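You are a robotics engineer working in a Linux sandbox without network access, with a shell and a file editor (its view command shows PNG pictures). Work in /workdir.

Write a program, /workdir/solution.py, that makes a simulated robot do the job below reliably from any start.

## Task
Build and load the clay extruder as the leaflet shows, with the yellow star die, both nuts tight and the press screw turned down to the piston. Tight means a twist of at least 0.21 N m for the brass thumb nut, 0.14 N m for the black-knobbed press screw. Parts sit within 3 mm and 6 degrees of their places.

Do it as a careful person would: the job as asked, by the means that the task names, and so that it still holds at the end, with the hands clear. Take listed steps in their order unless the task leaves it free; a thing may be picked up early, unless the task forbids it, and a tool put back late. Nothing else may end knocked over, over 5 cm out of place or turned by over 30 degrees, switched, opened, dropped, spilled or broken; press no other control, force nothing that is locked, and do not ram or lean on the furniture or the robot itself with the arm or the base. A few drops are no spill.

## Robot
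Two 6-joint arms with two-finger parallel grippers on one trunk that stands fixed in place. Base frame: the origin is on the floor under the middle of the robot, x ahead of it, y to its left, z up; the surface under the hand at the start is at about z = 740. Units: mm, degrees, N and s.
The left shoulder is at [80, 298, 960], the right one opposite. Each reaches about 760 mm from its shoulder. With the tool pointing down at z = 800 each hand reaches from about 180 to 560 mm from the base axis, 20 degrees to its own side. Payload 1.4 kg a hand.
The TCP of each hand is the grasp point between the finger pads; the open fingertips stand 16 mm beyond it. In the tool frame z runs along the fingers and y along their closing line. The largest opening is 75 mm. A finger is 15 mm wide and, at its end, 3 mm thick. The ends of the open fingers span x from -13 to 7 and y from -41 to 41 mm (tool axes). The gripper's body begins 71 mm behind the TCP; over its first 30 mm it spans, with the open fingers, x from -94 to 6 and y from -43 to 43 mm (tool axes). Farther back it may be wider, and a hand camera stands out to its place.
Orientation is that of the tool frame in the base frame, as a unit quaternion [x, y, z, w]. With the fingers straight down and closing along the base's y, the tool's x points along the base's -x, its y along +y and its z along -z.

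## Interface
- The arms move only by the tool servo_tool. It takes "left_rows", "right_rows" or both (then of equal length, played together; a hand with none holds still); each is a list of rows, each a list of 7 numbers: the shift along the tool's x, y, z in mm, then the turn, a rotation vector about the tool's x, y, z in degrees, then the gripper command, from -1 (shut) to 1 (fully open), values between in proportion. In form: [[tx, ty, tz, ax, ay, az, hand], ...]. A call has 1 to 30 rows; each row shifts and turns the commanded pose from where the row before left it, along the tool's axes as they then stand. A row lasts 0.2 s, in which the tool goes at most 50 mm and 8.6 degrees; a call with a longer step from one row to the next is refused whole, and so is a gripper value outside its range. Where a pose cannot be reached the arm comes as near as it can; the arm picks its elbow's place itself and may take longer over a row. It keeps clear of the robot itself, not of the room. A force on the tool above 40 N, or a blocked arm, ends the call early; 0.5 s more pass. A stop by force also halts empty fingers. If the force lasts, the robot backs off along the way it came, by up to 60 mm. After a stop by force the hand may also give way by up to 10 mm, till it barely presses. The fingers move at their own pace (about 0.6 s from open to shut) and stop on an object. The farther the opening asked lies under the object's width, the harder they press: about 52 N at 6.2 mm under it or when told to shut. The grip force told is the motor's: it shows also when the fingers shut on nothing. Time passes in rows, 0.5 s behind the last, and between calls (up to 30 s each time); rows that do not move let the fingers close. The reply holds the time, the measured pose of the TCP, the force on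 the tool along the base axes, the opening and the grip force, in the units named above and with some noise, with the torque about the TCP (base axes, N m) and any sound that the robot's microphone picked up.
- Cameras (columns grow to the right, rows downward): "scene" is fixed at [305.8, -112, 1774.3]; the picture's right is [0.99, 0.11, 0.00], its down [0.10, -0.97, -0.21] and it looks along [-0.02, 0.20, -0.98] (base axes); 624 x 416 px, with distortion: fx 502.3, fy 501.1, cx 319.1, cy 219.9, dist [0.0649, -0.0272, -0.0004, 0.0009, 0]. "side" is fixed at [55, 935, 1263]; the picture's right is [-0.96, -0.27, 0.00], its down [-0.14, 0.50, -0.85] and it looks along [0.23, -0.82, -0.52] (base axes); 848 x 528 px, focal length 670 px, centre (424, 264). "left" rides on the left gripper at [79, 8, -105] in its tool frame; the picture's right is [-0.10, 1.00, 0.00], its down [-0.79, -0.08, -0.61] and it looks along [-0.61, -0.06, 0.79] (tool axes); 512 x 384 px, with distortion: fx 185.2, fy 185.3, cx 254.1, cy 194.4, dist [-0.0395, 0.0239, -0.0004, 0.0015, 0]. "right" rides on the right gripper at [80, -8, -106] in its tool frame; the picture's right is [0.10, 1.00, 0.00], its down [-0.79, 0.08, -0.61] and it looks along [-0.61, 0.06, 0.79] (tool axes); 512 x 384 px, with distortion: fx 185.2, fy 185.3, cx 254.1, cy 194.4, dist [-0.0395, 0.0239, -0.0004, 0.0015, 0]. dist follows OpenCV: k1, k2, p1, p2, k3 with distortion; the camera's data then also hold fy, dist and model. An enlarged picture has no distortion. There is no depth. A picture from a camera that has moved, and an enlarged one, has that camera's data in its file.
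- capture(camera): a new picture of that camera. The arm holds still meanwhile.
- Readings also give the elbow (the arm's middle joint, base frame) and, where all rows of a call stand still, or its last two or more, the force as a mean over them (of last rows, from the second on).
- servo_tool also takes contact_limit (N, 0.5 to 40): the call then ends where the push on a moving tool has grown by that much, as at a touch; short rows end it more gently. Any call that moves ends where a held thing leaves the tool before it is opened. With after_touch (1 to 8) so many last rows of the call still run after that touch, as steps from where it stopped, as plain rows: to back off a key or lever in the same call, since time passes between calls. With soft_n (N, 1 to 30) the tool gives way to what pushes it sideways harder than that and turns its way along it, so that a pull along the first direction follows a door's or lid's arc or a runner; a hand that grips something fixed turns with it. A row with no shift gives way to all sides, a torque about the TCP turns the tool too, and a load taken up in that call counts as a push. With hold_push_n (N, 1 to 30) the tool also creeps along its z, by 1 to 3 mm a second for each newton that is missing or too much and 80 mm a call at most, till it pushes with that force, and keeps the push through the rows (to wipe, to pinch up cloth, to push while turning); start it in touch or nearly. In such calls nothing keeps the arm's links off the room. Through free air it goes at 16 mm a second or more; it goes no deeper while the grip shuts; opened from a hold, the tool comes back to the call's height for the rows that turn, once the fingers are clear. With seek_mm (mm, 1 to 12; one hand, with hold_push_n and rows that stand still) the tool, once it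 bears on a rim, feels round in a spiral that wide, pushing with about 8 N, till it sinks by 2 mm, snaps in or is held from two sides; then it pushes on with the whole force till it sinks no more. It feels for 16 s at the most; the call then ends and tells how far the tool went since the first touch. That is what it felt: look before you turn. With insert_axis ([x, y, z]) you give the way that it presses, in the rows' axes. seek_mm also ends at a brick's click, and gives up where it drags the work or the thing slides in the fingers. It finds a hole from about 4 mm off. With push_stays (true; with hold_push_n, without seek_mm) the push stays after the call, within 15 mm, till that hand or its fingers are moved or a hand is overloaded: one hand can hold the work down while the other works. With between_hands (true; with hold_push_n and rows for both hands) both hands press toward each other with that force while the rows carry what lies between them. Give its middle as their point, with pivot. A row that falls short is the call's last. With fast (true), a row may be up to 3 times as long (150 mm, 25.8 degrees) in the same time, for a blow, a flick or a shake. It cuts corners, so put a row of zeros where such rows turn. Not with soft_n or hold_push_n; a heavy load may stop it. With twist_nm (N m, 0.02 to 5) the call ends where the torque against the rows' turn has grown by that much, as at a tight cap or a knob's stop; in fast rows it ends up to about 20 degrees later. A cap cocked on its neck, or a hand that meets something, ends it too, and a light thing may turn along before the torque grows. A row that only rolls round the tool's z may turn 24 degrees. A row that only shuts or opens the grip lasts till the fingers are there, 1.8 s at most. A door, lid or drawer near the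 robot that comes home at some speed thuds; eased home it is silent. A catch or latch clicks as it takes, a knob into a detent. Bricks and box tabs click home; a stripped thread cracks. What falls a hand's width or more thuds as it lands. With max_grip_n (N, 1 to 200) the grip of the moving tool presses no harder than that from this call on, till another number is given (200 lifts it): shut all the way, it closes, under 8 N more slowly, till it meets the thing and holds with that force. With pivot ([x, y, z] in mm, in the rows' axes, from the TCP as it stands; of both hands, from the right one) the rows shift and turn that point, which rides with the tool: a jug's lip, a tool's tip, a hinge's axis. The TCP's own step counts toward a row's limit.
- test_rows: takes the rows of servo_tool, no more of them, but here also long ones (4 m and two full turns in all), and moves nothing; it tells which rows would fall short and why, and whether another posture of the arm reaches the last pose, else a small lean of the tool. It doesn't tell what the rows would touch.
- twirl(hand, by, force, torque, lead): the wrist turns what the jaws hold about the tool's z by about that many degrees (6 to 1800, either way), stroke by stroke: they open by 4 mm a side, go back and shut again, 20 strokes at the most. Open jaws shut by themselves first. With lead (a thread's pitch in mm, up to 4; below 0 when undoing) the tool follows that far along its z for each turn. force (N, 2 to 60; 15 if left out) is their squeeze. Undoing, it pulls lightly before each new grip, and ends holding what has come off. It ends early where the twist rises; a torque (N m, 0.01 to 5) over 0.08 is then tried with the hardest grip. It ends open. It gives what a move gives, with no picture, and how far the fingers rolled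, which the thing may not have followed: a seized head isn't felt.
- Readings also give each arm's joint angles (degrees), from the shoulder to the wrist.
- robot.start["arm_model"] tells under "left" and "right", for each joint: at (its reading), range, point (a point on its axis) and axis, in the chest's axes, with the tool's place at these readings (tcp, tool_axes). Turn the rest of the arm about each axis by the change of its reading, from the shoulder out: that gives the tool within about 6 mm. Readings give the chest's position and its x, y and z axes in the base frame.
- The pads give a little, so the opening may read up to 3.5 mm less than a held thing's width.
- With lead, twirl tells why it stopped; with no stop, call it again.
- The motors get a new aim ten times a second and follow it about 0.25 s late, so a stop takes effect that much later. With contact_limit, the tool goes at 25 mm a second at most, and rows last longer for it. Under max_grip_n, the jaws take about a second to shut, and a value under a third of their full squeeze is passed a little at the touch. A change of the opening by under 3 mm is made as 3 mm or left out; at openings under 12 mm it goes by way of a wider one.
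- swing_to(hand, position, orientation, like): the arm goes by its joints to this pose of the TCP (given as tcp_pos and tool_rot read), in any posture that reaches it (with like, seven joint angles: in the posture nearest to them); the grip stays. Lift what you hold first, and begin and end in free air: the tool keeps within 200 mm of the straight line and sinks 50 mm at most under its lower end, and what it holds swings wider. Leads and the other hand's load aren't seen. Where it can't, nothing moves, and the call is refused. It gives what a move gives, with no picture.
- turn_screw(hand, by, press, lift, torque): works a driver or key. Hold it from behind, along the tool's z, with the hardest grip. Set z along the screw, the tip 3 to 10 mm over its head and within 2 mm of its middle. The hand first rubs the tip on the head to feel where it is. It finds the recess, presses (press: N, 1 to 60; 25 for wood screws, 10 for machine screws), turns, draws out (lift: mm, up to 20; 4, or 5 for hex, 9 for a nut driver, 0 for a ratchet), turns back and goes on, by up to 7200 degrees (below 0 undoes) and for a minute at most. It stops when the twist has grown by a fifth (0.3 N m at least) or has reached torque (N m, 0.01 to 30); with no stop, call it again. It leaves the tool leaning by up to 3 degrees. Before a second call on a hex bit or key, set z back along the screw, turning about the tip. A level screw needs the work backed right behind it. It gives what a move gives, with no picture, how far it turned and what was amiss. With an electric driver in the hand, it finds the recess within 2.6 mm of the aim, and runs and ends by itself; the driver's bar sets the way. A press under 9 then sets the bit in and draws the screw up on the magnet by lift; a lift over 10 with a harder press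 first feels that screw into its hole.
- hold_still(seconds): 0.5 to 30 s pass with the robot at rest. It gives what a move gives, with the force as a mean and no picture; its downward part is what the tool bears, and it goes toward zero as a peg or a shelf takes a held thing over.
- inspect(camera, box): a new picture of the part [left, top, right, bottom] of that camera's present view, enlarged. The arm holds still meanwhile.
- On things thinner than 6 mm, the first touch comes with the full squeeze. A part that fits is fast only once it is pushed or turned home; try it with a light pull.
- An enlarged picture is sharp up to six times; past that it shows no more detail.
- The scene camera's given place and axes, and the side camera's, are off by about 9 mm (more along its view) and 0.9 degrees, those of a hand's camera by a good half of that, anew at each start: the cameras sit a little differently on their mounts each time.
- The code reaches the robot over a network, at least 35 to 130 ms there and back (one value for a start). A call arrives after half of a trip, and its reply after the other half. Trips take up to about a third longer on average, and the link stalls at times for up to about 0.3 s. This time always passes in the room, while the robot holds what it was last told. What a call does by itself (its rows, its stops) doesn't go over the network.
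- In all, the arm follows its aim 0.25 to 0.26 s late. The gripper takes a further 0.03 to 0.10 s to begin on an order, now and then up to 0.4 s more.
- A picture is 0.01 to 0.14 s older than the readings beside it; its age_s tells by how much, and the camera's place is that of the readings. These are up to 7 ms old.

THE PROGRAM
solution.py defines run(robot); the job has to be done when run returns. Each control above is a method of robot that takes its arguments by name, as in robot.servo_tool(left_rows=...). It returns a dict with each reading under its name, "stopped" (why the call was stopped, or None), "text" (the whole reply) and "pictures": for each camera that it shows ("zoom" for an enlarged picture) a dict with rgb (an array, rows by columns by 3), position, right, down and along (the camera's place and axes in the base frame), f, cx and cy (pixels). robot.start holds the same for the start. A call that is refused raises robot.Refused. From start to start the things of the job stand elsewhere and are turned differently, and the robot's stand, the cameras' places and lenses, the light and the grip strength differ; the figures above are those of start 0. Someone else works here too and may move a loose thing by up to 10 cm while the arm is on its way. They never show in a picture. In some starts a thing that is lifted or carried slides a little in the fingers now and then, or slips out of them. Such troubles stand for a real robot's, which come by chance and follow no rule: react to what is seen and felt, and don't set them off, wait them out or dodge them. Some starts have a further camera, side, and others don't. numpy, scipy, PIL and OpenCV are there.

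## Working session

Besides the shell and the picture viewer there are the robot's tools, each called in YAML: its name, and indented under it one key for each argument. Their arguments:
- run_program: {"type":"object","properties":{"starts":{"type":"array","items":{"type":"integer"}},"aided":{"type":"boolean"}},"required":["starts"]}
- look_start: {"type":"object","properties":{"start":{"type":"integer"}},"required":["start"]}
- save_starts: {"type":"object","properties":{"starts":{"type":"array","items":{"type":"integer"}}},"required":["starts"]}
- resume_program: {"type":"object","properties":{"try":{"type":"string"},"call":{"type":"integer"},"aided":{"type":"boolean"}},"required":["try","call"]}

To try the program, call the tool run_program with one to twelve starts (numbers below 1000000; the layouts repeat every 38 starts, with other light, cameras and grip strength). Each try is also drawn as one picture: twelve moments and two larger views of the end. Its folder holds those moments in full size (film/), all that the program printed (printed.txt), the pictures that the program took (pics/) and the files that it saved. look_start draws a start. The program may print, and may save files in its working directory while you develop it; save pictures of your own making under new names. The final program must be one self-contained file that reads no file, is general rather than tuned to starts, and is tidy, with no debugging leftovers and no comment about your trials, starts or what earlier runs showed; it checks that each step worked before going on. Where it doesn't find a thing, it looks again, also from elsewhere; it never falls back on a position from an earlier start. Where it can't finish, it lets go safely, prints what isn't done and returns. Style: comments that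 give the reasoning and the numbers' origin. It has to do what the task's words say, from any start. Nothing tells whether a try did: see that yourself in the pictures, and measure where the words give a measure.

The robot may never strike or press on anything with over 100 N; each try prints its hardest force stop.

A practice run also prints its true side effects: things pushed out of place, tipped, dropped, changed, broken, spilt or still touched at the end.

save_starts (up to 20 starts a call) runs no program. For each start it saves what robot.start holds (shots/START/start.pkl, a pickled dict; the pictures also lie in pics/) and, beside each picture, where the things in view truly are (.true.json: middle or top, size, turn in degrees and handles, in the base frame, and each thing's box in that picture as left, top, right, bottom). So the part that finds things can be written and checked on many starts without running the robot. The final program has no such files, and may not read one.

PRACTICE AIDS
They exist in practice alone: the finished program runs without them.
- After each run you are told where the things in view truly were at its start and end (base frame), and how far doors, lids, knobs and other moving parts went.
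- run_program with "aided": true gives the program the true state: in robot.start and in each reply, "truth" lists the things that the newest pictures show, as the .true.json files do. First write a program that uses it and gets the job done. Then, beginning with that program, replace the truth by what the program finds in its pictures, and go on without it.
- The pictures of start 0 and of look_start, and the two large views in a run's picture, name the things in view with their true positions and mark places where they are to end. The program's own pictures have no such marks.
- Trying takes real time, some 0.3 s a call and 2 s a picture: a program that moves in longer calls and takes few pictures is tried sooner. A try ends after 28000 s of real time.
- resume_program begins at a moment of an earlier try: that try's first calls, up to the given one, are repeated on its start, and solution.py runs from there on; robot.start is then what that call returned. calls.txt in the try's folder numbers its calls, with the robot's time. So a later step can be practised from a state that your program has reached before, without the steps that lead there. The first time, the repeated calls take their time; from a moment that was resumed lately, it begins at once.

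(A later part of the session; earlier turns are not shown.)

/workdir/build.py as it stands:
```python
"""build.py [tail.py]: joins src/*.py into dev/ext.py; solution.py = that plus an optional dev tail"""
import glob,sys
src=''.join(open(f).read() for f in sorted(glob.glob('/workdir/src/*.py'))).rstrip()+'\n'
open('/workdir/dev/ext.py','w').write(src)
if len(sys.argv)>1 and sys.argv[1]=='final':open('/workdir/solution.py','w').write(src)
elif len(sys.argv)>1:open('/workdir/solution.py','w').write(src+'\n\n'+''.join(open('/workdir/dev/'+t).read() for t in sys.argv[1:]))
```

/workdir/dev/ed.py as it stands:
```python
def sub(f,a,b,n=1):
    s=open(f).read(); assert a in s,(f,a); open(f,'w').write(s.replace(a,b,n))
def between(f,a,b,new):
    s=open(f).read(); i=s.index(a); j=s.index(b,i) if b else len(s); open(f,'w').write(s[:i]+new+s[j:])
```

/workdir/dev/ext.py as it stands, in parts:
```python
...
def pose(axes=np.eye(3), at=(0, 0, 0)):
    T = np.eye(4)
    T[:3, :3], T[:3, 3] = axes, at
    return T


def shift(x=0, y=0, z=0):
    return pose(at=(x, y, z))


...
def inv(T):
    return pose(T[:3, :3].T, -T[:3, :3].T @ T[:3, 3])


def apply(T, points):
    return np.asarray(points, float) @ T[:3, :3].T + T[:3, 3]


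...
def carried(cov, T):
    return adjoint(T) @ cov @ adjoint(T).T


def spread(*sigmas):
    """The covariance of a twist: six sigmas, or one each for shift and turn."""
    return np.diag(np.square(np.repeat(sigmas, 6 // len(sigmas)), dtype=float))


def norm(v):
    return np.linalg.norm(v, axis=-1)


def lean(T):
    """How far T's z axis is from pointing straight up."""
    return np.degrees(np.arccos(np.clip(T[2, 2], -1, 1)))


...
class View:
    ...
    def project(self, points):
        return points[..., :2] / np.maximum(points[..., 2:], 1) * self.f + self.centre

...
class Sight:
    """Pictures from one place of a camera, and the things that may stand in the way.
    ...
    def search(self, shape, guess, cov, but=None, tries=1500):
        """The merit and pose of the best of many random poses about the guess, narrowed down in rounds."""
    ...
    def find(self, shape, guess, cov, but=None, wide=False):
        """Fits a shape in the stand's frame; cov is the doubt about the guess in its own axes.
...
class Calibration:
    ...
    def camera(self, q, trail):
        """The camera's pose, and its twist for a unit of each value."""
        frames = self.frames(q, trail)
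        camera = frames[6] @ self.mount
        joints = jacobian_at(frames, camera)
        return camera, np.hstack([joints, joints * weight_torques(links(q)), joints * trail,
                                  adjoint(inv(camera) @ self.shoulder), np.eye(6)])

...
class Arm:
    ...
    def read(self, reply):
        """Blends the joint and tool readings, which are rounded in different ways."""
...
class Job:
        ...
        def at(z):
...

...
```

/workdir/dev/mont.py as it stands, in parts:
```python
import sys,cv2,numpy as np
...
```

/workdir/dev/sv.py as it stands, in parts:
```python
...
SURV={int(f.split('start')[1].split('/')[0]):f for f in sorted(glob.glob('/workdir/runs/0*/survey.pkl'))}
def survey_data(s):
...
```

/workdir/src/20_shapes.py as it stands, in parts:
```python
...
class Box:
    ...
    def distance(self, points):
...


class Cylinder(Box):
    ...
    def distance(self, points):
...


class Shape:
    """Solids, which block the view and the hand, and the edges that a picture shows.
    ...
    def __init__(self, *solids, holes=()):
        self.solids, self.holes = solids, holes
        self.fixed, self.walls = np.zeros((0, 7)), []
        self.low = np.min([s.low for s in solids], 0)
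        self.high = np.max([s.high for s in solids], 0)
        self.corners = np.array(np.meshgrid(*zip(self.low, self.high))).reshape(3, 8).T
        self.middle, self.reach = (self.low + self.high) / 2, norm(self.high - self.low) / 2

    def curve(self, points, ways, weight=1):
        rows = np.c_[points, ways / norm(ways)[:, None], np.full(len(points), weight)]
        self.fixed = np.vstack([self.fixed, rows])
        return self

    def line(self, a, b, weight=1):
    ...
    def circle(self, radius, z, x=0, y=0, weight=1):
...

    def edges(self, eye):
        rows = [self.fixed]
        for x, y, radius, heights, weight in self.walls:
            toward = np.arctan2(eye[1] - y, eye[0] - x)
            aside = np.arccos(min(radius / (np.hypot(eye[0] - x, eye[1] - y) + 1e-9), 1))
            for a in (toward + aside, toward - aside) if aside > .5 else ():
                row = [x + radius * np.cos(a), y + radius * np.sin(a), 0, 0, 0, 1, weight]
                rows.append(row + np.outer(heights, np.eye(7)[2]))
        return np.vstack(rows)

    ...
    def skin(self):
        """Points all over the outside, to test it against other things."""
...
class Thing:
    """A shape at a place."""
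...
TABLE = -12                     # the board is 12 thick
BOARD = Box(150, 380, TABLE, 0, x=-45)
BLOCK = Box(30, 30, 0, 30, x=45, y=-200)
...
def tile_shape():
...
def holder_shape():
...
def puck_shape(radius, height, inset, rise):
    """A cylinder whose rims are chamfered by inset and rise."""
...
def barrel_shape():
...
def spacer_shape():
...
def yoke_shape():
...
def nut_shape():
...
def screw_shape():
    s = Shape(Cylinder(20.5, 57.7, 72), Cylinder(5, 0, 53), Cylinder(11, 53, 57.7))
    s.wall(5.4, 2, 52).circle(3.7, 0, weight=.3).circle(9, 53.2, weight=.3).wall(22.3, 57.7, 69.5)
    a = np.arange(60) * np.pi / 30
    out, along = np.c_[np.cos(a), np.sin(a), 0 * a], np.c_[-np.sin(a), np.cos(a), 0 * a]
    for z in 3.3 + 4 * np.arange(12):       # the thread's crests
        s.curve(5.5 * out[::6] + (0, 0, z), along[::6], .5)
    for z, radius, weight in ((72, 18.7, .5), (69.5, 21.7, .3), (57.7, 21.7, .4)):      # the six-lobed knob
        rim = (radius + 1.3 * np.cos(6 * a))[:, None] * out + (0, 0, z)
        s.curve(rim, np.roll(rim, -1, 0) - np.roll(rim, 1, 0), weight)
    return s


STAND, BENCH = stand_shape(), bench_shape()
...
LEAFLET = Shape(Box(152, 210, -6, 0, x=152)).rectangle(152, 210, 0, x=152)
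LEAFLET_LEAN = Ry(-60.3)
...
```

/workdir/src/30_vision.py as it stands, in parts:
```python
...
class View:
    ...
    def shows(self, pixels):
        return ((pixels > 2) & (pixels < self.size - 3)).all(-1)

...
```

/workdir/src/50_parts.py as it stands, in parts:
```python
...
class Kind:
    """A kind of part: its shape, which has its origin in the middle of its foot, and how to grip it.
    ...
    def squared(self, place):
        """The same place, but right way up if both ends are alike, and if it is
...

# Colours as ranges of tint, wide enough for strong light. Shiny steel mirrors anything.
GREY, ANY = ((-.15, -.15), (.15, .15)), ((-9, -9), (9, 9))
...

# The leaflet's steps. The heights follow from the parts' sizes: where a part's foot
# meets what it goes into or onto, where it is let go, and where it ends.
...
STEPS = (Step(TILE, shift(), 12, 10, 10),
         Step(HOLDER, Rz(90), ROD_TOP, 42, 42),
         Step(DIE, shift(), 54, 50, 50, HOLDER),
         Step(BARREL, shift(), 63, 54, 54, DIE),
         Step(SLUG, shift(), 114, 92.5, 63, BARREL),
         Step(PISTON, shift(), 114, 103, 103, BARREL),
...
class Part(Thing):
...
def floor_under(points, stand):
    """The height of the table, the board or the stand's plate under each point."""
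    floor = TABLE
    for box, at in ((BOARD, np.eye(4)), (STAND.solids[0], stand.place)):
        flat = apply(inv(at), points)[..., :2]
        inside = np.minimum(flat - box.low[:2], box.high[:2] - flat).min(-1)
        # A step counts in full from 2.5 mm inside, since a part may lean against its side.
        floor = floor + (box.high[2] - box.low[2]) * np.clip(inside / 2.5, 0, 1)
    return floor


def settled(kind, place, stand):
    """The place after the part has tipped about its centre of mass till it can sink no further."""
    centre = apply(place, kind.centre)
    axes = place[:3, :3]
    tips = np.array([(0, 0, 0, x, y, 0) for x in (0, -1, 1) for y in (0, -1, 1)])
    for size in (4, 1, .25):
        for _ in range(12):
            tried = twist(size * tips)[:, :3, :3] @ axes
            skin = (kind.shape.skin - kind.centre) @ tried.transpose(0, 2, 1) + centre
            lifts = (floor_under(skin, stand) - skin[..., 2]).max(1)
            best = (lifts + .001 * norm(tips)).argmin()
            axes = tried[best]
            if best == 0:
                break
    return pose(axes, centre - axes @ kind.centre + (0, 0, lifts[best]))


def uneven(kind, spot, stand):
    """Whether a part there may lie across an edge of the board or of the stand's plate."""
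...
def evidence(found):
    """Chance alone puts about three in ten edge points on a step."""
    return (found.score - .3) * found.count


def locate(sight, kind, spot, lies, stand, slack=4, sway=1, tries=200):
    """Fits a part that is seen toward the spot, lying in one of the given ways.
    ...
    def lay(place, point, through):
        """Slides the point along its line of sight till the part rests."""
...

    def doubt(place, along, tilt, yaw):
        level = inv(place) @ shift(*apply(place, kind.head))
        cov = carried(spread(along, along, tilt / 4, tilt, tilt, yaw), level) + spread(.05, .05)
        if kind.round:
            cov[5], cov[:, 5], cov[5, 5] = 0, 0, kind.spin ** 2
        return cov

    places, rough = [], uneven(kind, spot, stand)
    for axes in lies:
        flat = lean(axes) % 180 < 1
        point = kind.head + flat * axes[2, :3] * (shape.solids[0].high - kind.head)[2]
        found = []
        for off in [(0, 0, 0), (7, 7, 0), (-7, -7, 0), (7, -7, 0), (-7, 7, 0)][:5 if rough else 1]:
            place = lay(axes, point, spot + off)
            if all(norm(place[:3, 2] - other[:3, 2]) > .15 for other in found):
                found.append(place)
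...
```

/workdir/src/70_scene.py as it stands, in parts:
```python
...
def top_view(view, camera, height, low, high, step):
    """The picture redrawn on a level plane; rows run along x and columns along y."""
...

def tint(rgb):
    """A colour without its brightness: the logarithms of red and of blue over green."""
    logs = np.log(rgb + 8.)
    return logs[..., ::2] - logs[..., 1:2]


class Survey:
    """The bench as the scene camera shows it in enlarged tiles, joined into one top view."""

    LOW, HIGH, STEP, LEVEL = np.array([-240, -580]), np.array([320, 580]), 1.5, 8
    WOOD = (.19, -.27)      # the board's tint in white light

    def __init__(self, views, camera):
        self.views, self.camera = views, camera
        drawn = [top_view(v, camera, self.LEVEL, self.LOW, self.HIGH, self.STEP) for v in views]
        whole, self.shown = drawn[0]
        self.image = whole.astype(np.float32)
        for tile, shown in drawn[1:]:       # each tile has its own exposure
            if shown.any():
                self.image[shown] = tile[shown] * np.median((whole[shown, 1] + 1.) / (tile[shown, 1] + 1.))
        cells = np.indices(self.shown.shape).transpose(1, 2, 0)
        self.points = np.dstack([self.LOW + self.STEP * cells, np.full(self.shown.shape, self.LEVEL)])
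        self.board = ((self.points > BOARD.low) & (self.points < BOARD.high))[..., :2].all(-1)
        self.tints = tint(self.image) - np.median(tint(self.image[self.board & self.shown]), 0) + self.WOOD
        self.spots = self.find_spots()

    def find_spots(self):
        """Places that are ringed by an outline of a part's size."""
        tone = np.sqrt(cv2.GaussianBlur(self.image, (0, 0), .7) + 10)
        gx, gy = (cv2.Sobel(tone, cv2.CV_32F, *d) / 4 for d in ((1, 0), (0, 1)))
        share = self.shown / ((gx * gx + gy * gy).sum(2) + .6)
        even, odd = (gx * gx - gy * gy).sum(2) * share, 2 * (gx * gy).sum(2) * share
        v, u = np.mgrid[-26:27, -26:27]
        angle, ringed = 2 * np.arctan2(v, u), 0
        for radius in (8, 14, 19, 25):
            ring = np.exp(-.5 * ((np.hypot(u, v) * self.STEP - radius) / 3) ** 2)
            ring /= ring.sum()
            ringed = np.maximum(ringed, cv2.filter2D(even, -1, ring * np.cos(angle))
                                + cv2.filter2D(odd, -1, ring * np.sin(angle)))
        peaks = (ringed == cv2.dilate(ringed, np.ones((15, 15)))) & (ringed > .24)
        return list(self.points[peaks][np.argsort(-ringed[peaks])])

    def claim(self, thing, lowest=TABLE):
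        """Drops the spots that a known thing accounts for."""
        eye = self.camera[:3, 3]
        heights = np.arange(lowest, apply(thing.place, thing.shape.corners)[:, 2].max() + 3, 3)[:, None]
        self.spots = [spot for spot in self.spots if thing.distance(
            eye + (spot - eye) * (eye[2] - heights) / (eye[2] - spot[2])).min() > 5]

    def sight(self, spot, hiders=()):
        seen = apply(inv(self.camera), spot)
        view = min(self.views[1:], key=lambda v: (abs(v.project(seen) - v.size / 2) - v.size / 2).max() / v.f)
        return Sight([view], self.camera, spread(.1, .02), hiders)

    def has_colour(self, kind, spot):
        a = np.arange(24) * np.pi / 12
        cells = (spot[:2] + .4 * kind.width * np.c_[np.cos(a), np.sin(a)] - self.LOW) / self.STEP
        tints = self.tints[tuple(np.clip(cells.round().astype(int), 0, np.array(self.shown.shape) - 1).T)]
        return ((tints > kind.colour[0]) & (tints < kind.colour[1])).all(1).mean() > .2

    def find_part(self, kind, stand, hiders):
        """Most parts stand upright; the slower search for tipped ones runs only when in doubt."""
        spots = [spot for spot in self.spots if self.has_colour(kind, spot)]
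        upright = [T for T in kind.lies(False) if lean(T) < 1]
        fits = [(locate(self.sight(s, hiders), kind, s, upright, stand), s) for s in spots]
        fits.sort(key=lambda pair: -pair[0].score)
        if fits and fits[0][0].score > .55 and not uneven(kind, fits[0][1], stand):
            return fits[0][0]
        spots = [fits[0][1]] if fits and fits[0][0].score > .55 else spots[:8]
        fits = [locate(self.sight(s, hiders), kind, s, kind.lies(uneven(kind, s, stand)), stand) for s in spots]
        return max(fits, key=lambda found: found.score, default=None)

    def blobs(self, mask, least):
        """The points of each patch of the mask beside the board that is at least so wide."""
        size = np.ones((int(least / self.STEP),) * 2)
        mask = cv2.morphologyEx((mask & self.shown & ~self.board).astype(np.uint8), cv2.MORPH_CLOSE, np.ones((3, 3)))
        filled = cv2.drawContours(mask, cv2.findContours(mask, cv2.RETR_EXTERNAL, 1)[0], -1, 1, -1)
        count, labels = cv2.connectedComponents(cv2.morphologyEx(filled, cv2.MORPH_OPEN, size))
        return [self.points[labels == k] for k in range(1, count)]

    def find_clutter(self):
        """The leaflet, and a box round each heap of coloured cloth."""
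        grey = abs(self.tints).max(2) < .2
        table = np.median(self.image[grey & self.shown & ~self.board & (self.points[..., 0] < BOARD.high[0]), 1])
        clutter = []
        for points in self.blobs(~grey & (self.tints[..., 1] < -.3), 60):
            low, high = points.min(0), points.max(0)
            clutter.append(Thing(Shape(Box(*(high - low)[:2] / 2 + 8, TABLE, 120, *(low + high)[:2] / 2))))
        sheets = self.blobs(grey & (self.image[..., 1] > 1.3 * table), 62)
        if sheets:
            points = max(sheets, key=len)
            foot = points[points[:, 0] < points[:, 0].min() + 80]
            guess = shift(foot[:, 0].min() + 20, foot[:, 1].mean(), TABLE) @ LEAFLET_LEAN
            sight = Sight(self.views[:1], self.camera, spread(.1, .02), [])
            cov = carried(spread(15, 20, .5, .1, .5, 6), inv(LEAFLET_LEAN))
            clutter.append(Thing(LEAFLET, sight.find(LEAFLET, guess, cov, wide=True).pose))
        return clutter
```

```bash
cd /workdir && cat > /tmp/e.py <<'E'
exec(open('dev/ed.py').read())
f='src/50_parts.py'
between(f,'# Colours as ranges','# The leaflet','''# Colours as ranges of the three numbers that Survey.colours holds, measured in all kinds
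# of light. Shiny steel mirrors anything, and so do brass and the piston's glossy top in part.
ANY = ((-9, -9, -9), (9, 9, 9))
PALE, DULL, BLACK = (((-.15, -.15, low), (.17, .15, high)) for low, high in ((-.22, 9), (-9, .1), (-9, -.5)))
YELLOW, BRASS = ((-.12, -9, -.15), (.14, -.04, 9)), ((-.1, -9, -.7), (.45, .03, 9))
RED, TERRACOTTA = ((.12, -.18, -.5), (9, .15, 9)), ((.1, -.55, -.4), (.8, -.08, 9))

TILE = Kind("white tile", tile_shape(), PALE, 1, 50, (4.5,), alike=4, two_ended=True)
HOLDER = Kind("die holder", holder_shape(), PALE, 2.3, 58, (2.2,), alike=2, offsets=range(-44, 21, 4))
DIE = Kind("yellow star die", puck_shape(23, 13, 1, 1), YELLOW, .4, 46, (6.2,), two_ended=True)
BARREL = Kind("barrel", barrel_shape(), ANY, 1.5, 55, (35, 44))
SLUG = Kind("clay slug", puck_shape(19, 40, 2.4, 2.7), TERRACOTTA, 1, 38, (24,), two_ended=True, squeeze=15)
PISTON = Kind("piston", puck_shape(19.3, 24, 1.3, 1.4), DULL, .4, 38.6, (13.5,), two_ended=True)
SPACER = Kind("spacer", spacer_shape(), ANY, .9, 15.6, (48, 57), two_ended=True)
YOKE = Kind("yoke", yoke_shape(), RED, 4, 36, (2,), alike=2, offsets=(0, -20, 20))
NUT = Kind("thumb nut", nut_shape(), BRASS, .7, 29, (5,))
SCREW = Kind("press screw", screw_shape(), BLACK, .8, 44, (57,), side=74, centre=42, spin=15)

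''')
sub(f,'''    """Chance alone puts about three in ten edge points on a step."""
    return (found.score - .3) * found.count''','''    """Chance alone puts a quarter of the edge points on a step. Few things lie upside down."""
    return (found.score - .25) * found.count * (.8 if lean(found.pose) > 135 else 1)''')
f='src/70_scene.py'
between(f,'\ndef tint(',None,'''class Survey:
    """The bench as the scene camera shows it in enlarged tiles, joined into one top view."""

    LOW, HIGH, STEP, LEVEL = np.array([-225, -555]), np.array([320, 555]), 1.5, 8
    WOOD = (.19, -.27, 0)       # the board's colour in white light

    def __init__(self, views, camera, stand):
        self.views, self.camera, self.stand = views, camera, stand
        drawn = [top_view(v, camera, self.LEVEL, self.LOW, self.HIGH, self.STEP) for v in views]
        whole, self.shown = drawn[0]
        self.image = whole.astype(np.float32)
        for tile, shown in drawn[1:]:       # each tile has its own exposure
            if shown.any():
                self.image[shown] = tile[shown] * np.median((whole[shown, 1] + 1.) / (tile[shown, 1] + 1.))
        cells = np.indices(self.shown.shape).transpose(1, 2, 0)
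        self.points = np.dstack([self.LOW + self.STEP * cells, np.full(self.shown.shape, self.LEVEL)])
        self.board = ((self.points > BOARD.low) & (self.points < BOARD.high))[..., :2].all(-1)
        # A colour is the logarithms of red over green, of blue over green and of the brightness.
        logs = np.log(self.image + 8)
        colours = np.dstack([logs[..., ::2] - logs[..., 1:2], logs.max(2)])
        self.colours = colours - np.median(colours[self.board & self.shown], 0) + self.WOOD
        self.spots = self.find_rings() + [points.mean(0) for points in self.blobs(self.mask(BLACK), 9)]

    def mask(self, colour):
        return ((self.colours > colour[0]) & (self.colours < colour[1])).all(2) & self.shown

    def blobs(self, mask, least):
        """The points of each patch of the mask that is at least so wide."""
        mask = cv2.morphologyEx(mask.astype(np.uint8), cv2.MORPH_CLOSE, np.ones((3, 3)))
        filled = cv2.drawContours(mask, cv2.findContours(mask, cv2.RETR_EXTERNAL, 1)[0], -1, 1, -1)
        size = np.ones((int(least / self.STEP),) * 2)
        count, labels = cv2.connectedComponents(cv2.morphologyEx(filled, cv2.MORPH_OPEN, size))
        return [self.points[labels == k] for k in range(1, count)]

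    def find_rings(self):
        """Places that are ringed by an outline of a part's size."""
        tone = np.sqrt(cv2.GaussianBlur(self.image, (0, 0), .7) + 10)
        gx, gy = (cv2.Sobel(tone, cv2.CV_32F, *d) / 4 for d in ((1, 0), (0, 1)))
        share = self.shown / ((gx * gx + gy * gy).sum(2) + .6)
        even, odd = (gx * gx - gy * gy).sum(2) * share, 2 * (gx * gy).sum(2) * share
        v, u = np.mgrid[-26:27, -26:27]
        angle, ringed = 2 * np.arctan2(v, u), 0
        for radius in (8, 14, 19, 25):
            ring = np.exp(-.5 * ((np.hypot(u, v) * self.STEP - radius) / 3) ** 2)
            ring /= ring.sum()
            ringed = np.maximum(ringed, cv2.filter2D(even, -1, ring * np.cos(angle))
                                + cv2.filter2D(odd, -1, ring * np.sin(angle)))
        peaks = (ringed == cv2.dilate(ringed, np.ones((15, 15)))) & (ringed > .24) & self.shown
        return list(self.points[peaks])

    def along_sight(self, points, height):
        eye = self.camera[:3, 3]
        return eye + (points - eye) * (eye[2] - height) / (eye[2] - points[..., 2:])

    def claim(self, thing, lowest=TABLE, margin=1):
        """Drops the spots that a known thing accounts for."""
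        heights = np.arange(lowest, apply(thing.place, thing.shape.corners)[:, 2].max() + 3, 3)[:, None]
        self.spots = [s for s in self.spots if thing.distance(self.along_sight(s, heights)).min() > margin]

    def share(self, colour, points):
        """How many of the points show that colour."""
        cells = np.round((self.along_sight(points, self.LEVEL)[:, :2] - self.LOW) / self.STEP).astype(int)
        colours = self.colours[tuple(np.clip(cells, 0, np.array(self.shown.shape) - 1).T)]
        return ((colours > colour[0]) & (colours < colour[1])).all(1).mean()

    def sight(self, spot, hiders=()):
        seen = apply(inv(self.camera), spot)
        view = min(self.views[1:], key=lambda v: (abs(v.project(seen) - v.size / 2) - v.size / 2).max() / v.f)
        return Sight([view], self.camera, spread(.1, .02), hiders)

    def find_part(self, kind, lies, hiders):
        """The likeliest fit of a part that lies in one of these ways, or None."""
        fits, a = [], np.arange(24) * np.pi / 12
        for spot in self.spots:
            if self.share(kind.colour, spot + .35 * kind.width * np.c_[np.cos(a), np.sin(a), 0 * a]) > .2:
                found = locate(self.sight(spot, hiders), kind, spot, lies, self.stand)
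                if self.share(kind.colour, apply(found.pose, kind.inside)) > .5:
                    fits.append(found)
        return max(fits, key=evidence, default=None)

    def find_parts(self, kinds, hiders):
        """Most parts stand upright and are found at once; the rest are sought in any position."""
        parts, left = [], sorted(kinds, key=lambda kind: -kind.shape.reach)
        for upright, enough in ((True, .55), (False, .33)):
            for kind in [k for k in left if k is not SCREW or not upright]:
                found = self.find_part(kind, [T for T in kind.lies if lean(T) < 1 or not upright], hiders)
                if found and found.score > enough:
                    parts.append(Part(kind, found.pose))
                    self.claim(parts[-1])
                    left.remove(kind)
        return parts

    def find_clutter(self):
        """The leaflet, the dies of other colours, and a box round each heap of cloth."""
        clutter = []
        for points in self.blobs(self.mask(((-9, -9, -9), (9, -.16, 9))) & ~self.board, 60):
            low, high = points.min(0), points.max(0)
            clutter.append(Thing(Shape(Box(*(high - low)[:2] / 2 + 8, TABLE, 120, *(low + high)[:2] / 2))))
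        for points in self.blobs(self.mask(((-9, -9, -.5), (-.08, 9, 9))) & (abs(self.colours[..., 1]) > .09), 24):
            clutter.append(Thing(DIE.shape, shift(*points.mean(0)[:2])))
        sheets = self.blobs(self.mask(((-.2, -.2, -.1), (.2, .2, 9))) & ~self.board, 62)
        if sheets:
            points = max(sheets, key=len)
            foot = points[points[:, 0] < points[:, 0].min() + 80]
            guess = shift(foot[:, 0].min() + 20, foot[:, 1].mean(), TABLE) @ LEAFLET_LEAN
            sight = Sight(self.views[:1], self.camera, spread(.1, .02), [])
            cov = carried(spread(15, 20, .5, .1, .5, 6), inv(LEAFLET_LEAN))
            clutter.append(Thing(LEAFLET, sight.find(LEAFLET, guess, cov, wide=True).pose))
        return clutter

''')
E
python3 /tmp/e.py; python3 build.py t_common.py; cat > dev/tsv.py <<'E'
exec(open('/workdir/dev/sv.py').read())
ims=[]; res={}
_fp=Survey.find_part
def fp(self,kind,lies,hiders):
    f=_fp(self,kind,lies,hiders)
    if f: SC[f.pose.tobytes()]=f.score
    return f
Survey.find_part=fp; SC={}
for s in map(int,sys.argv[1:]) if sys.argv[1:] else sorted(SURV):
    d=survey_data(s); t=time.process_time(); stand=Thing(STAND); S=Survey(d['views'],d['camera'],stand)
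    cl=S.find_clutter(); n0=len(S.spots)
    for c in cl+[Thing(Shape(BLOCK))]: S.claim(c)
    S.claim(stand,20); n1=len(S.spots); out=[]
    found=S.find_parts([st.kind for st in STEPS],[stand,Thing(Shape(BLOCK))])
    for p in found:
        k=p.kind; sc=SC[p.place.tobytes()]
        kk,c,tr=min([x for x in d['parts'] if x[0] is k],key=lambda x:norm(x[1]-p.middle))
        e=p.middle-c; tl=lean(p.place); dt=min(abs(tl-tr['tilt']),abs(180-tl-tr['tilt']) if k.two_ended or tr['tilt']>60 else 999)
        res.setdefault(k.name,[]).append(sc)
        if norm(e)>4 or dt>5 or sc<.45: out.append(f"{k.name} {sc:.2f} e{e.round()} tilt {tl:.0f}/{tr['tilt']}")
    print(s,n0,n1,len(S.spots),f'{time.process_time()-t:.1f}s clutter',len(cl),'parts',len(found),' | '.join(out),flush=True)
    pickle.dump(([(p.kind.name,p.place) for p in found],[(c.shape.solids[0].low,c.shape.solids[0].high,c.place) for c in cl]),open(f'/tmp/found{s}.pkl','wb'))
    im=np.clip(S.image[...,::-1],0,255).astype(np.uint8).copy(); eye=d['camera'][:3,3]
    def px(P): P=eye+(P-eye)*((eye[2]-8)/(eye[2]-P[:,2]))[:,None]; return ((P[:,:2]-S.LOW)/S.STEP)[:,::-1].round().astype(int)
    for p in found+cl:
        for u in px(apply(p.place,p.shape.skin if len(p.shape.skin) else p.shape.corners)): cv2.circle(im,tuple(u),0 if p in found else 1 if len(p.shape.skin) else 4,(0,255,0),-1)
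    for u in px(np.array(S.spots).reshape(-1,3)): cv2.circle(im,tuple(u),4,(255,0,255),-1)
    cv2.imwrite(f'/tmp/sv{s}.png',im)
print({k:(round(float(min(v)),2),round(float(np.median(v)),2)) for k,v in res.items()})
E
cat > dev/tsv.sh <<'E'
cd /workdir; python3 build.py t_common.py; python3 dev/tsv.py 0 1 2 3 4 5 6 7 > /tmp/a.txt 2>&1 & python3 dev/tsv.py 10 11 13 14 15 16 18 19 > /tmp/b.txt 2>&1; wait; cat /tmp/a.txt /tmp/b.txt
E
bash dev/tsv.sh
```

```text
0 59 35 10 26.0s clutter 3 parts 12 
1 79 46 24 41.9s clutter 3 parts 12 thumb nut 0.56 e[-1. -3. -2.] tilt 0/24
2 61 30 10 19.5s clutter 4 parts 11 thumb nut 0.80 e[-1. -0.  0.] tilt 6/0 | thumb nut 0.80 e[-1. -0.  0.] tilt 6/0
3 83 42 24 41.3s clutter 4 parts 12 yellow star die 0.75 e[-0. -1.  0.] tilt 5/0 | yoke 0.42 e[122. 277.  23.] tilt 94/0
4 78 55 33 48.0s clutter 3 parts 12 yoke 0.43 e[49. 81. 23.] tilt 93/0
5 75 46 25 47.7s clutter 4 parts 12 yoke 0.38 e[ 8. 57. 18.] tilt 91/0
6 66 36 14 21.3s clutter 3 parts 12 yoke 0.52 e[14. 35. 11.] tilt 89/0
7 82 49 28 42.6s clutter 4 parts 12 yoke 0.51 e[-14.  61.  11.] tilt 107/0 | press screw 0.56 e[-5. -0. -0.] tilt 74/74
{'die holder': (0.76, 0.8), 'yoke': (0.38, 0.51), 'barrel': (0.7, 0.77), 'spacer': (0.68, 0.73), 'white tile': (0.7, 0.71), 'clay slug': (0.56, 0.66), 'yellow star die': (0.64, 0.69), 'piston': (0.59, 0.64), 'thumb nut': (0.56, 0.81), 'press screw': (0.47, 0.52)}
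10 82 40 22 36.9s clutter 4 parts 11 
11 63 34 12 28.8s clutter 4 parts 12 yoke 0.40 e[-13. -49.  11.] tilt 99/0
13 75 39 15 36.7s clutter 4 parts 12 press screw 0.40 e[-0.  0. -0.] tilt 73/74 | spacer 0.67 e[ -66. -237.  -17.] tilt 88/0
14 64 34 14 33.9s clutter 4 parts 12 yoke 0.47 e[-15.  30.  11.] tilt 99/0 | press screw 0.42 e[-5. -2.  2.] tilt 78/74
15 83 53 31 66.7s clutter 4 parts 12 yoke 0.42 e[105. 143.  23.] tilt 96/0 | thumb nut 0.74 e[ 98. 163.   0.] tilt 90/90
16 73 44 20 67.2s clutter 4 parts 12 yoke 0.35 e[100. 139.  24.] tilt 85/0 | thumb nut 0.71 e[-186.  436.   -4.] tilt 91/0
18 65 41 20 43.6s clutter 4 parts 12 yoke 0.44 e[-3. 57.  3.] tilt 172/0
19 71 37 18 41.9s clutter 3 parts 12 yoke 0.46 e[-14. -55.  11.] tilt 89/0 | press screw 0.37 e[-287.  297.   -6.] tilt 67/74
{'die holder': (0.76, 0.83), 'barrel': (0.75, 0.76), 'spacer': (0.63, 0.76), 'white tile': (0.62, 0.71), 'clay slug': (0.55, 0.63), 'yellow star die': (0.6, 0.69), 'piston': (0.51, 0.57), 'thumb nut': (0.71, 0.82), 'press screw': (0.37, 0.46), 'yoke': (0.35, 0.44)}
```

```bash
cd /workdir && cat > /tmp/e.py <<'E'
exec(open('dev/ed.py').read())
f='src/50_parts.py'
between(f,'# Colours as ranges','TILE = ','''# A colour is a list of ranges of the three numbers in Survey.colours, measured in all kinds of
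# light. Glare bleaches brass and clay, the piston's top is glossy, and steel mirrors anything.
ANY = [((-9, -9, -9), (9, 9, 9))]
PALE, DULL, BLACK = ([((-.15, -.15, low), (.17, .15, high))] for low, high in ((-.22, 9), (-9, .1), (-9, -.5)))
YELLOW, RED = [((-.12, -9, -.15), (.14, -.04, 9))], [((.12, -.18, -.5), (9, .15, 9))]
BRASS = [((-.1, -9, -9), (.45, -.45, 9)), ((-.1, -9, .17), (.15, .03, 9))]
TERRACOTTA = [((.28, -.55, -.7), (.8, -.12, 9)), ((.1, -.55, .14), (.8, -.12, 9))]

''')
between(f,'    places, rough = [], uneven','    return max(fits','''    def search(axes, offsets):
        flat = lean(axes) % 180 < 1
        point = kind.head + flat * axes[2, :3] * (shape.solids[0].high - kind.head)[2]
        tried = []
        for offset in offsets:
            place = lay(axes, point, spot + offset)
            if all(norm(place[:3, 2] - other[:3, 2]) > .15 for other in tried):
                tried.append(place)
                cov = doubt(place, slack + 2 * rough, sway if lean(place) % 180 < 1 else 3, 9)
                if kind is SPACER and not flat:     # a lying tube's spot may be either end
                    cov[2, 2] += 25 ** 2
                yield (*sight.search(shape, to_camera @ place, cov, tries=tries), axes)

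    rough, fits = uneven(kind, spot, stand), []
    ranked = sorted((r for axes in lies for r in search(axes, [0])), key=lambda r: -r[0])[:3]
    if rough:       # near a step, a few mm decide whether the part lies level or tips over it
        offsets = [0, (7, 7, 0), (-7, -7, 0), (7, -7, 0), (-7, 7, 0)]
        ranked = sorted((r for *_, axes in ranked for r in search(axes, offsets)), key=lambda r: -r[0])[:4]
    for _, place, _ in ranked:
        place = sight.camera @ place
        place = lay(place, kind.head, apply(place, kind.head))
        found = sight.find(shape, place, doubt(place, 2, sway if lean(place) % 180 < 1 else 3 * sway, 5))
        fits.append(found._replace(pose=kind.squared(found.pose)))
''')
f='src/70_scene.py'
sub(f,'''        return ((self.colours > colour[0]) & (self.colours < colour[1])).all(2) & self.shown
''','''        return within(self.colours, colour) & self.shown
''')
sub(f,'''        colours = self.colours[tuple(np.clip(cells, 0, np.array(self.shown.shape) - 1).T)]
        return ((colours > colour[0]) & (colours < colour[1])).all(1).mean()
''','''        return within(self.colours[tuple(np.clip(cells, 0, np.array(self.shown.shape) - 1).T)], colour).mean()
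''')
sub(f,'class Survey:','''def within(colours, ranges):
    return np.any([((colours > low) & (colours < high)).all(-1) for low, high in ranges], 0)


class Survey:''')
sub(f,'self.mask(((-9, -9, -9), (9, -.16, 9)))','self.mask([((-9, -9, -9), (9, -.16, 9))])')
sub(f,'self.mask(((-9, -9, -.5), (-.08, 9, 9))) & (abs(self.colours[..., 1]) > .09)','self.mask([((-9, -9, -.5), (-.17, 0, 9)), ((-9, .09, -.5), (-.07, 9, 9))])')
sub(f,'self.mask(((-.2, -.2, -.1), (.2, .2, 9)))','self.mask([((-.2, -.2, -.1), (.2, .2, 9))])')
between(f,'    def find_part(','    def find_clutter','''    def find_part(self, kind, lies, hiders, others):
        """The likeliest fit of a part that lies in one of these ways, or None."""
        fits, a = [], np.arange(24) * np.pi / 12
        disc = kind.width * np.c_[np.cos(a), np.sin(a), 0 * a] * np.tile([.15, .3, .45], 8)[:, None]
        for spot in self.spots:
            if self.share(kind.colour, spot + disc) > .2:
                found = locate(self.sight(spot, hiders), kind, spot, lies, self.stand)
                inside = apply(found.pose, kind.inside)
                if self.share(kind.colour, inside) > .4 and all((t.distance(inside) < 0).mean() < .1 for t in others):
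                    fits.append(found)
        return max(fits, key=evidence, default=None)

    def find_parts(self, kinds, hiders):
        """Most parts stand upright and are found at once; the rest are sought in any position."""
        parts, left = [], sorted(kinds, key=lambda kind: -kind.shape.reach)
        for upright, enough in ((True, .55), (False, .33)):
            for kind in [k for k in left if k is not SCREW or not upright]:
                lies = [T for T in kind.lies if lean(T) < 1 or not upright]
                found = self.find_part(kind, lies, hiders, hiders + parts)
                if found and found.score > enough:
                    parts.append(Part(kind, found.pose))
                    self.claim(parts[-1])
                    left.remove(kind)
        return parts

''')
sub('dev/tsv.py','''def fp(self,kind,lies,hiders):
    f=_fp(self,kind,lies,hiders)''','''def fp(self,*a):
    f=_fp(self,*a)''')
E
python3 /tmp/e.py; bash dev/tsv.sh; python3 -m cProfile -s tottime dev/tsv.py 19 | head -30
```

```text
0 59 35 10 21.6s clutter 3 parts 12 
1 79 46 24 33.7s clutter 3 parts 12 thumb nut 0.56 e[-1. -3. -2.] tilt 0/24
2 61 30 6 16.3s clutter 4 parts 12 thumb nut 0.77 e[-1.  0.  0.] tilt 9/0
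3 83 42 23 29.0s clutter 4 parts 12 yellow star die 0.75 e[-0. -1.  0.] tilt 5/0
4 78 55 30 38.9s clutter 3 parts 12 
5 75 46 22 35.0s clutter 4 parts 12 
6 66 36 10 14.9s clutter 3 parts 12 
7 82 49 27 25.3s clutter 4 parts 12 
{'die holder': (0.76, 0.8), 'yoke': (0.82, 0.85), 'barrel': (0.7, 0.77), 'spacer': (0.68, 0.73), 'white tile': (0.7, 0.71), 'clay slug': (0.56, 0.66), 'yellow star die': (0.64, 0.69), 'piston': (0.59, 0.64), 'thumb nut': (0.56, 0.8), 'press screw': (0.47, 0.52)}
10 82 40 19 26.9s clutter 4 parts 12 
11 63 34 8 16.3s clutter 4 parts 12 
13 75 39 15 30.9s clutter 4 parts 12 press screw 0.40 e[-0.  0. -0.] tilt 73/74 | spacer 0.67 e[ -66. -237.  -17.] tilt 88/0
14 64 34 10 18.3s clutter 4 parts 12 press screw 0.42 e[-5. -2.  2.] tilt 78/74
15 83 53 27 34.9s clutter 4 parts 12 
16 73 44 19 35.1s clutter 4 parts 12 
18 65 41 20 28.5s clutter 4 parts 11 
19 71 37 14 21.3s clutter 3 parts 12 press screw 0.37 e[-287.  297.   -6.] tilt 67/74
{'die holder': (0.76, 0.83), 'yoke': (0.83, 0.84), 'barrel': (0.75, 0.76), 'spacer': (0.63, 0.76), 'white tile': (0.62, 0.71), 'clay slug': (0.55, 0.63), 'yellow star die': (0.6, 0.69), 'piston': (0.51, 0.57), 'thumb nut': (0.56, 0.82), 'press screw': (0.37, 0.46)}
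19 71 37 14 23.7s clutter 3 parts 12 press screw 0.37 e[-287.  297.   -6.] tilt 67/74
{'die holder': (0.82, 0.82), 'yoke': (0.84, 0.84), 'barrel': (0.78, 0.78), 'spacer': (0.8, 0.81), 'white tile': (0.67, 0.67), 'yellow star die': (0.6, 0.6), 'piston': (0.64, 0.64), 'thumb nut': (0.82, 0.84), 'press screw': (0.37, 0.37), 'clay slug': (0.7, 0.7)}
         3893766 function calls (3868648 primitive calls) in 24.618 seconds

   Ordered by: internal time

   ncalls  tottime  percall  cumtime  percall filename:lineno(function)
   161851    6.914    0.000    6.914    0.000 {method 'reduce' of 'numpy.ufunc' objects}
    19573    3.132    0.000   10.213    0.001 <string>:988(floor_under)
     2776    2.267    0.001    6.344    0.002 <string>:378(rate)
    13301    1.794    0.000    1.794    0.000 <string>:352(project)
    68009    1.416    0.000    1.431    0.000 <string>:56(apply)
     4239    1.117    0.000   11.957    0.003 <string>:999(settled)
    44884    0.531    0.000    0.559    0.000 _methods.py:98(_clip)
    24391    0.420    0.000    0.455    0.000 <string>:60(twist)
     1240    0.396    0.000    1.273    0.001 <string>:389(steps)
     6655    0.358    0.000    1.231    0.000 <string>:355(shows)
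      694    0.311    0.000    7.694    0.011 <string>:433(search)
      282    0.285    0.001    0.285    0.001 {GaussianBlur}
    31104    0.243    0.000    0.243    0.000 {built-in method numpy.array}
     1251    0.237    0.000    0.237    0.000 {remap}
      248    0.235    0.001    2.983    0.012 <string>:449(fit)
    40323    0.214    0.000    0.474    0.000 _linalg.py:2623(norm)
    50195    0.213    0.000    0.412    0.000 <string>:52(inv)
     1934    0.199    0.000    1.534    0.001 <string>:420(visible)
     2776    0.186    0.000    0.741    0.000 <string>:363(edge_maps)
     5689    0.181    0.000    0.336    0.000 <string>:125(span)
    90144    0.171    0.000    0.233    0.000 _twodim_base_impl.py:176(eye)
     9394    0.168    0.000    0.538    0.000 numeric.py:1556(cross)
    53553    0.130    0.000    0.130    0.000 {method 'astype' of 'numpy.ndarray' objects}
```

```bash
cd /workdir && cat > /tmp/e.py <<'E'
exec(open('dev/ed.py').read())
f='src/50_parts.py'
sub(f,'''        flat = apply(inv(at), points)[..., :2]
        inside = np.minimum(flat - box.low[:2], box.high[:2] - flat).min(-1)
''','''        off = abs((points - apply(at, (box.low + box.high) / 2)) @ at[:3, :2]) - (box.high - box.low)[:2] / 2
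        inside = -np.maximum(off[..., 0], off[..., 1])
''')
sub(f,"skin = (kind.shape.skin - kind.centre) @","skin = (kind.shape.skin[::2] - kind.centre) @")
sub('src/30_vision.py','''        return ((pixels > 2) & (pixels < self.size - 3)).all(-1)''','''        inside = (pixels > 2) & (pixels < self.size - 3)
        return inside[..., 0] & inside[..., 1]''')
E
python3 /tmp/e.py; python3 dev/mont.py 2 1000 /tmp/sv13.png /tmp/sv18.png /tmp/sv19.png /tmp/sv4.png
```

```text
(no output)
```

View /tmp/m.png

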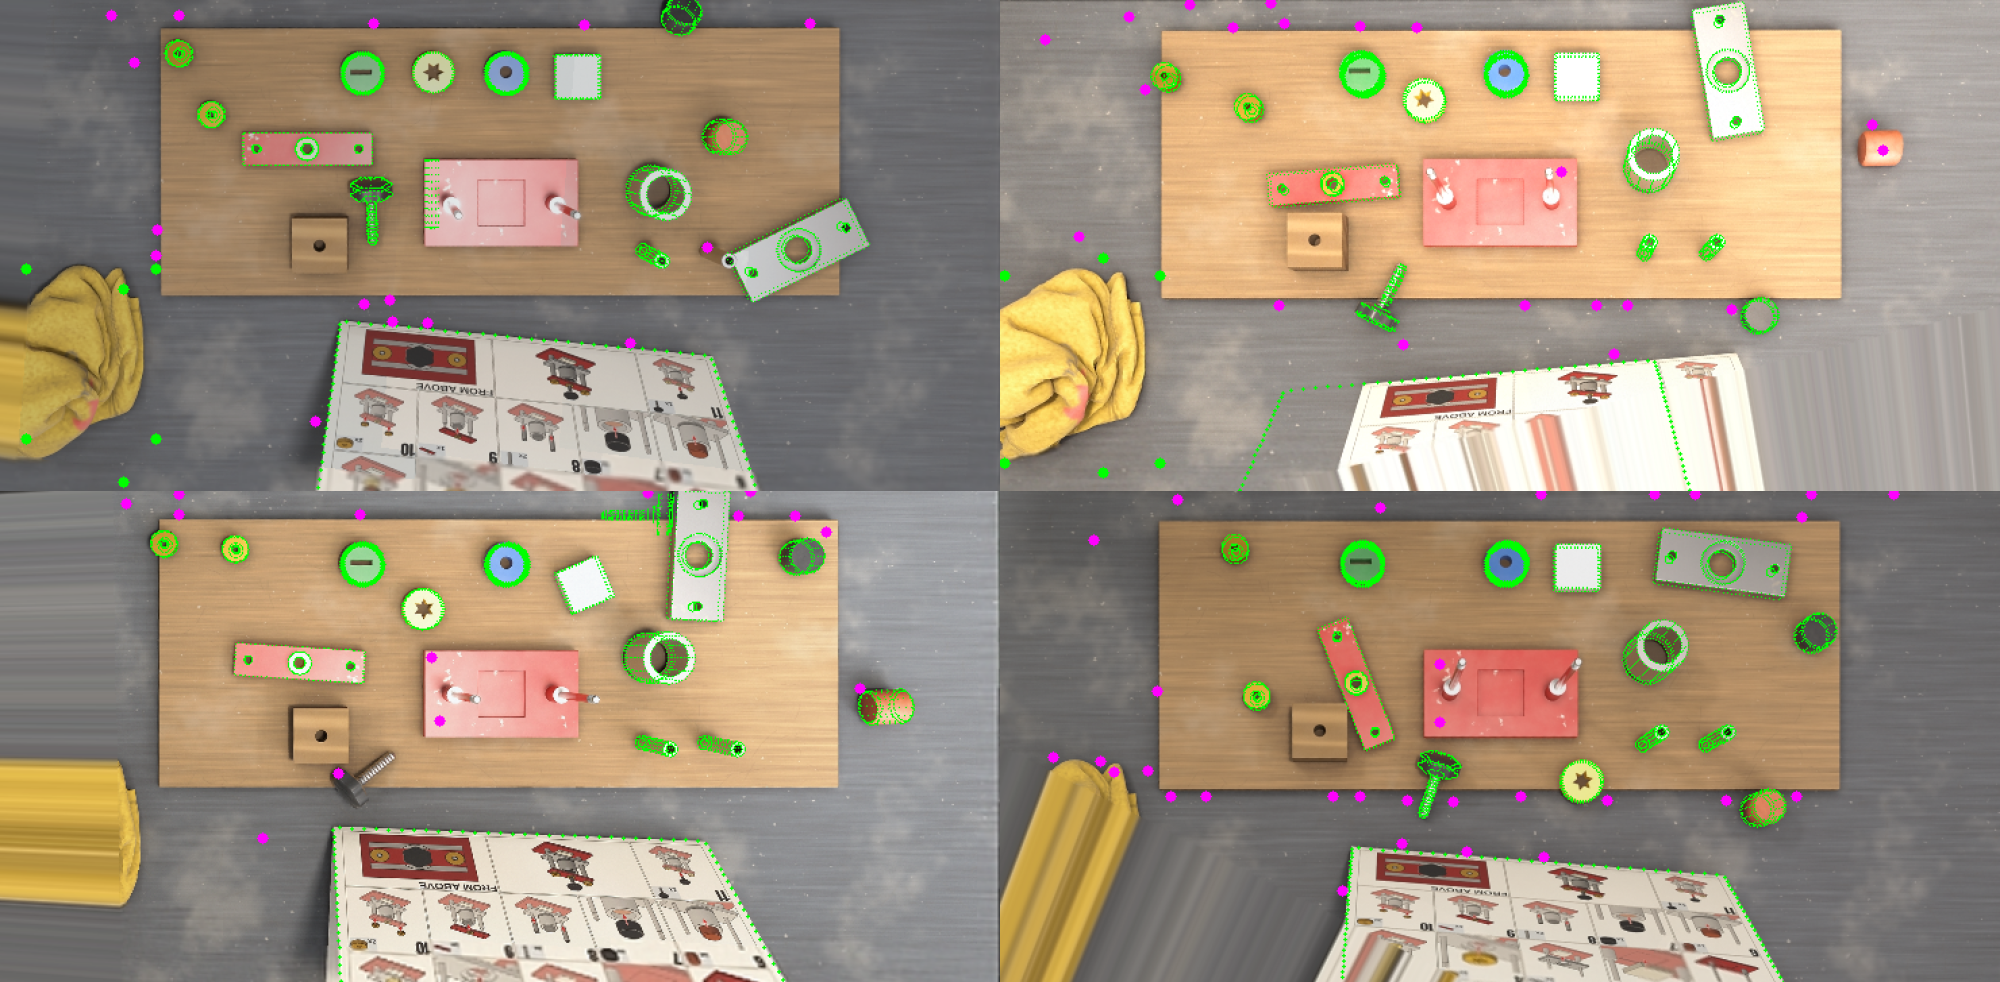

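```bash
cd /workdir && cat > /tmp/e.py <<'E'
exec(open('dev/ed.py').read())
f='src/20_shapes.py'
sub(f,"self.fixed, self.walls = np.zeros((0, 7)), []","self.fixed, self.walls, self.rims = np.zeros((0, 7)), [], []")
sub(f,'''    def edges(self, eye):
        rows = [self.fixed]
''','''    def rim(self, points, face):
        """A closed edge of a black thing, which shows well only where it is the outline.
        Face is 1 if the flat side next to it looks up, and -1 if down."""
        ways = np.roll(points, -1, 0) - np.roll(points, 1, 0)
        self.rims.append((slice(len(self.fixed), len(self.fixed) + len(points)), face))
        return self.curve(points, ways)

    def edges(self, eye):
        rows = [self.fixed.copy()]
        for span, face in self.rims:
            rim = rows[0][span]
            toward = eye - rim[:, :3]
            rim[:, 6] *= np.where((toward * rim[:, :3])[:, :2].sum(1) * face * toward[:, 2] < 0, 1, .1)
''')
between(f,"    for z, radius, weight in ((72, 18.7","    return s\n",'''    for z, radius, face in ((72, 18.7, 1), (69.5, 21.7, 1), (57.7, 21.7, -1)):      # the six-lobed knob
        s.rim((radius + 1.3 * np.cos(6 * a))[:, None] * out + (0, 0, z), face)
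''')
sub(f,"along[::6], .5)","along[::6], .7)")
f='src/70_scene.py'
sub(f,"self.spots = self.find_rings() + [points.mean(0) for points in self.blobs(self.mask(BLACK), 9)]","self.spots = self.all_spots = self.find_rings() + self.find_darkest()")
sub(f,"    def along_sight(",'''    def find_darkest(self):
        """The middles of the darkest patches that are as wide as the knob's edge."""
        dark = np.where(self.mask(DULL), -self.colours[..., 2], 0).astype(np.float32)
        dark = cv2.GaussianBlur(cv2.morphologyEx(dark, cv2.MORPH_OPEN, np.ones((6, 6))), (0, 0), 4)
        dark -= .5 * cv2.GaussianBlur(dark, (0, 0), 16)
        peaks = (dark == cv2.dilate(dark, np.ones((21, 21)))) & (dark > .2) & self.mask(BLACK)
        return list(self.points[peaks][np.argsort(-dark[peaks])[:8]])

    def along_sight(''')
between(f,"    def blobs(","    def find_rings",'''    def blobs(self, mask, least):
        """The outlines of those patches of the mask that are at least so long."""
        mask = cv2.morphologyEx(mask.astype(np.uint8), cv2.MORPH_OPEN, np.ones((3, 3)))
        outlines = cv2.findContours(mask, cv2.RETR_EXTERNAL, cv2.CHAIN_APPROX_NONE)[0]
        return [self.points[o[:, 0, 1], o[:, 0, 0]] for o in sorted(outlines, key=cv2.contourArea, reverse=True)
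                if min(cv2.minAreaRect(o)[1]) * self.STEP > 20 and max(cv2.minAreaRect(o)[1]) * self.STEP > least]

''')
sub(f,"def find_part(self, kind, lies, hiders, others):","def find_part(self, kind, spots, lies, hiders, others):")
sub(f,"        for spot in self.spots:\n            if self.share","        for spot in spots:\n            if self.share")
between(f,"        for upright, enough in","                if found and","""        for upright, anywhere, enough in ((True, False, .55), (True, True, .6), (False, False, .33)):
            for kind in [k for k in left if k is not SCREW or not upright]:
                lies = [T for T in kind.lies if lean(T) < 1 or not upright]
                spots = self.all_spots if anywhere else self.spots
                found = self.find_part(kind, spots, lies, hiders, hiders + parts)
""")
between(f,"        for points in self.blobs(self.mask([((-9, -9, -9), (9, -.16","            sight = Sight(self.views[:1]","""        for points in self.blobs(self.mask([((-9, -9, -9), (9, -.16, 9))]) & ~self.board, 80):
            low, high = points.min(0), points.max(0)
            clutter.append(Thing(Shape(Box(*(high - low)[:2] / 2 + 8, TABLE, 120, *(low + high)[:2] / 2))))
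        for points in self.blobs(self.mask([((-9, -9, -.5), (-.17, 0, 9)), ((-9, .09, -.5), (-.07, 9, 9))]), 35):
            clutter.append(Thing(DIE.shape, shift(*points.mean(0)[:2])))
        for points in self.blobs(self.mask([((-.2, -.2, -.1), (.2, .2, 9))]) & ~self.board, 250)[:1]:
            foot = points[points[:, 0] < points[:, 0].min() + 80]
            guess = shift(foot[:, 0].min() + 20, foot[:, 1].min() / 2 + foot[:, 1].max() / 2, TABLE) @ LEAFLET_LEAN
""")
E
python3 /tmp/e.py; bash dev/tsv.sh;  python3 dev/mont.py 4 640 $(for s in 0 1 2 3 4 5 6 7 10 11 13 14 15 16 18 19; do echo /tmp/sv$s.png; done)
```

```text
0 54 30 6 9.5s clutter 3 parts 12 
1 61 28 6 9.1s clutter 4 parts 12 thumb nut 0.56 e[-1. -3. -3.] tilt 0/24
2 56 25 2 7.0s clutter 4 parts 12 thumb nut 0.77 e[-1.  0. -0.] tilt 9/0
3 62 24 6 7.3s clutter 4 parts 12 piston 0.63 e[-4. -1.  6.] tilt 24/0
4 55 32 7 9.5s clutter 4 parts 12 
5 57 29 5 8.6s clutter 4 parts 12 
6 59 27 3 5.9s clutter 4 parts 12 
7 73 38 16 9.8s clutter 4 parts 12 
{'die holder': (0.76, 0.8), 'yoke': (0.82, 0.85), 'barrel': (0.7, 0.77), 'spacer': (0.68, 0.73), 'white tile': (0.7, 0.71), 'clay slug': (0.56, 0.66), 'yellow star die': (0.64, 0.69), 'piston': (0.59, 0.63), 'thumb nut': (0.56, 0.8), 'press screw': (0.48, 0.6)}
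10 65 25 3 8.0s clutter 4 parts 12 
11 61 33 8 10.0s clutter 4 parts 12 
13 58 25 3 7.5s clutter 4 parts 12 
14 59 30 7 9.1s clutter 4 parts 12 
15 63 34 10 10.2s clutter 4 parts 12 thumb nut 0.70 e[192. 406.  -6.] tilt 0/90
16 58 31 7 12.0s clutter 4 parts 12 
18 52 26 5 7.7s clutter 4 parts 11 press screw 0.45 e[1. 2. 1.] tilt 88/86
19 63 33 9 10.3s clutter 3 parts 12 
{'die holder': (0.76, 0.83), 'yoke': (0.83, 0.84), 'barrel': (0.75, 0.76), 'spacer': (0.63, 0.76), 'white tile': (0.62, 0.71), 'clay slug': (0.55, 0.63), 'yellow star die': (0.6, 0.69), 'piston': (0.51, 0.56), 'thumb nut': (0.62, 0.82), 'press screw': (0.45, 0.52)}
```

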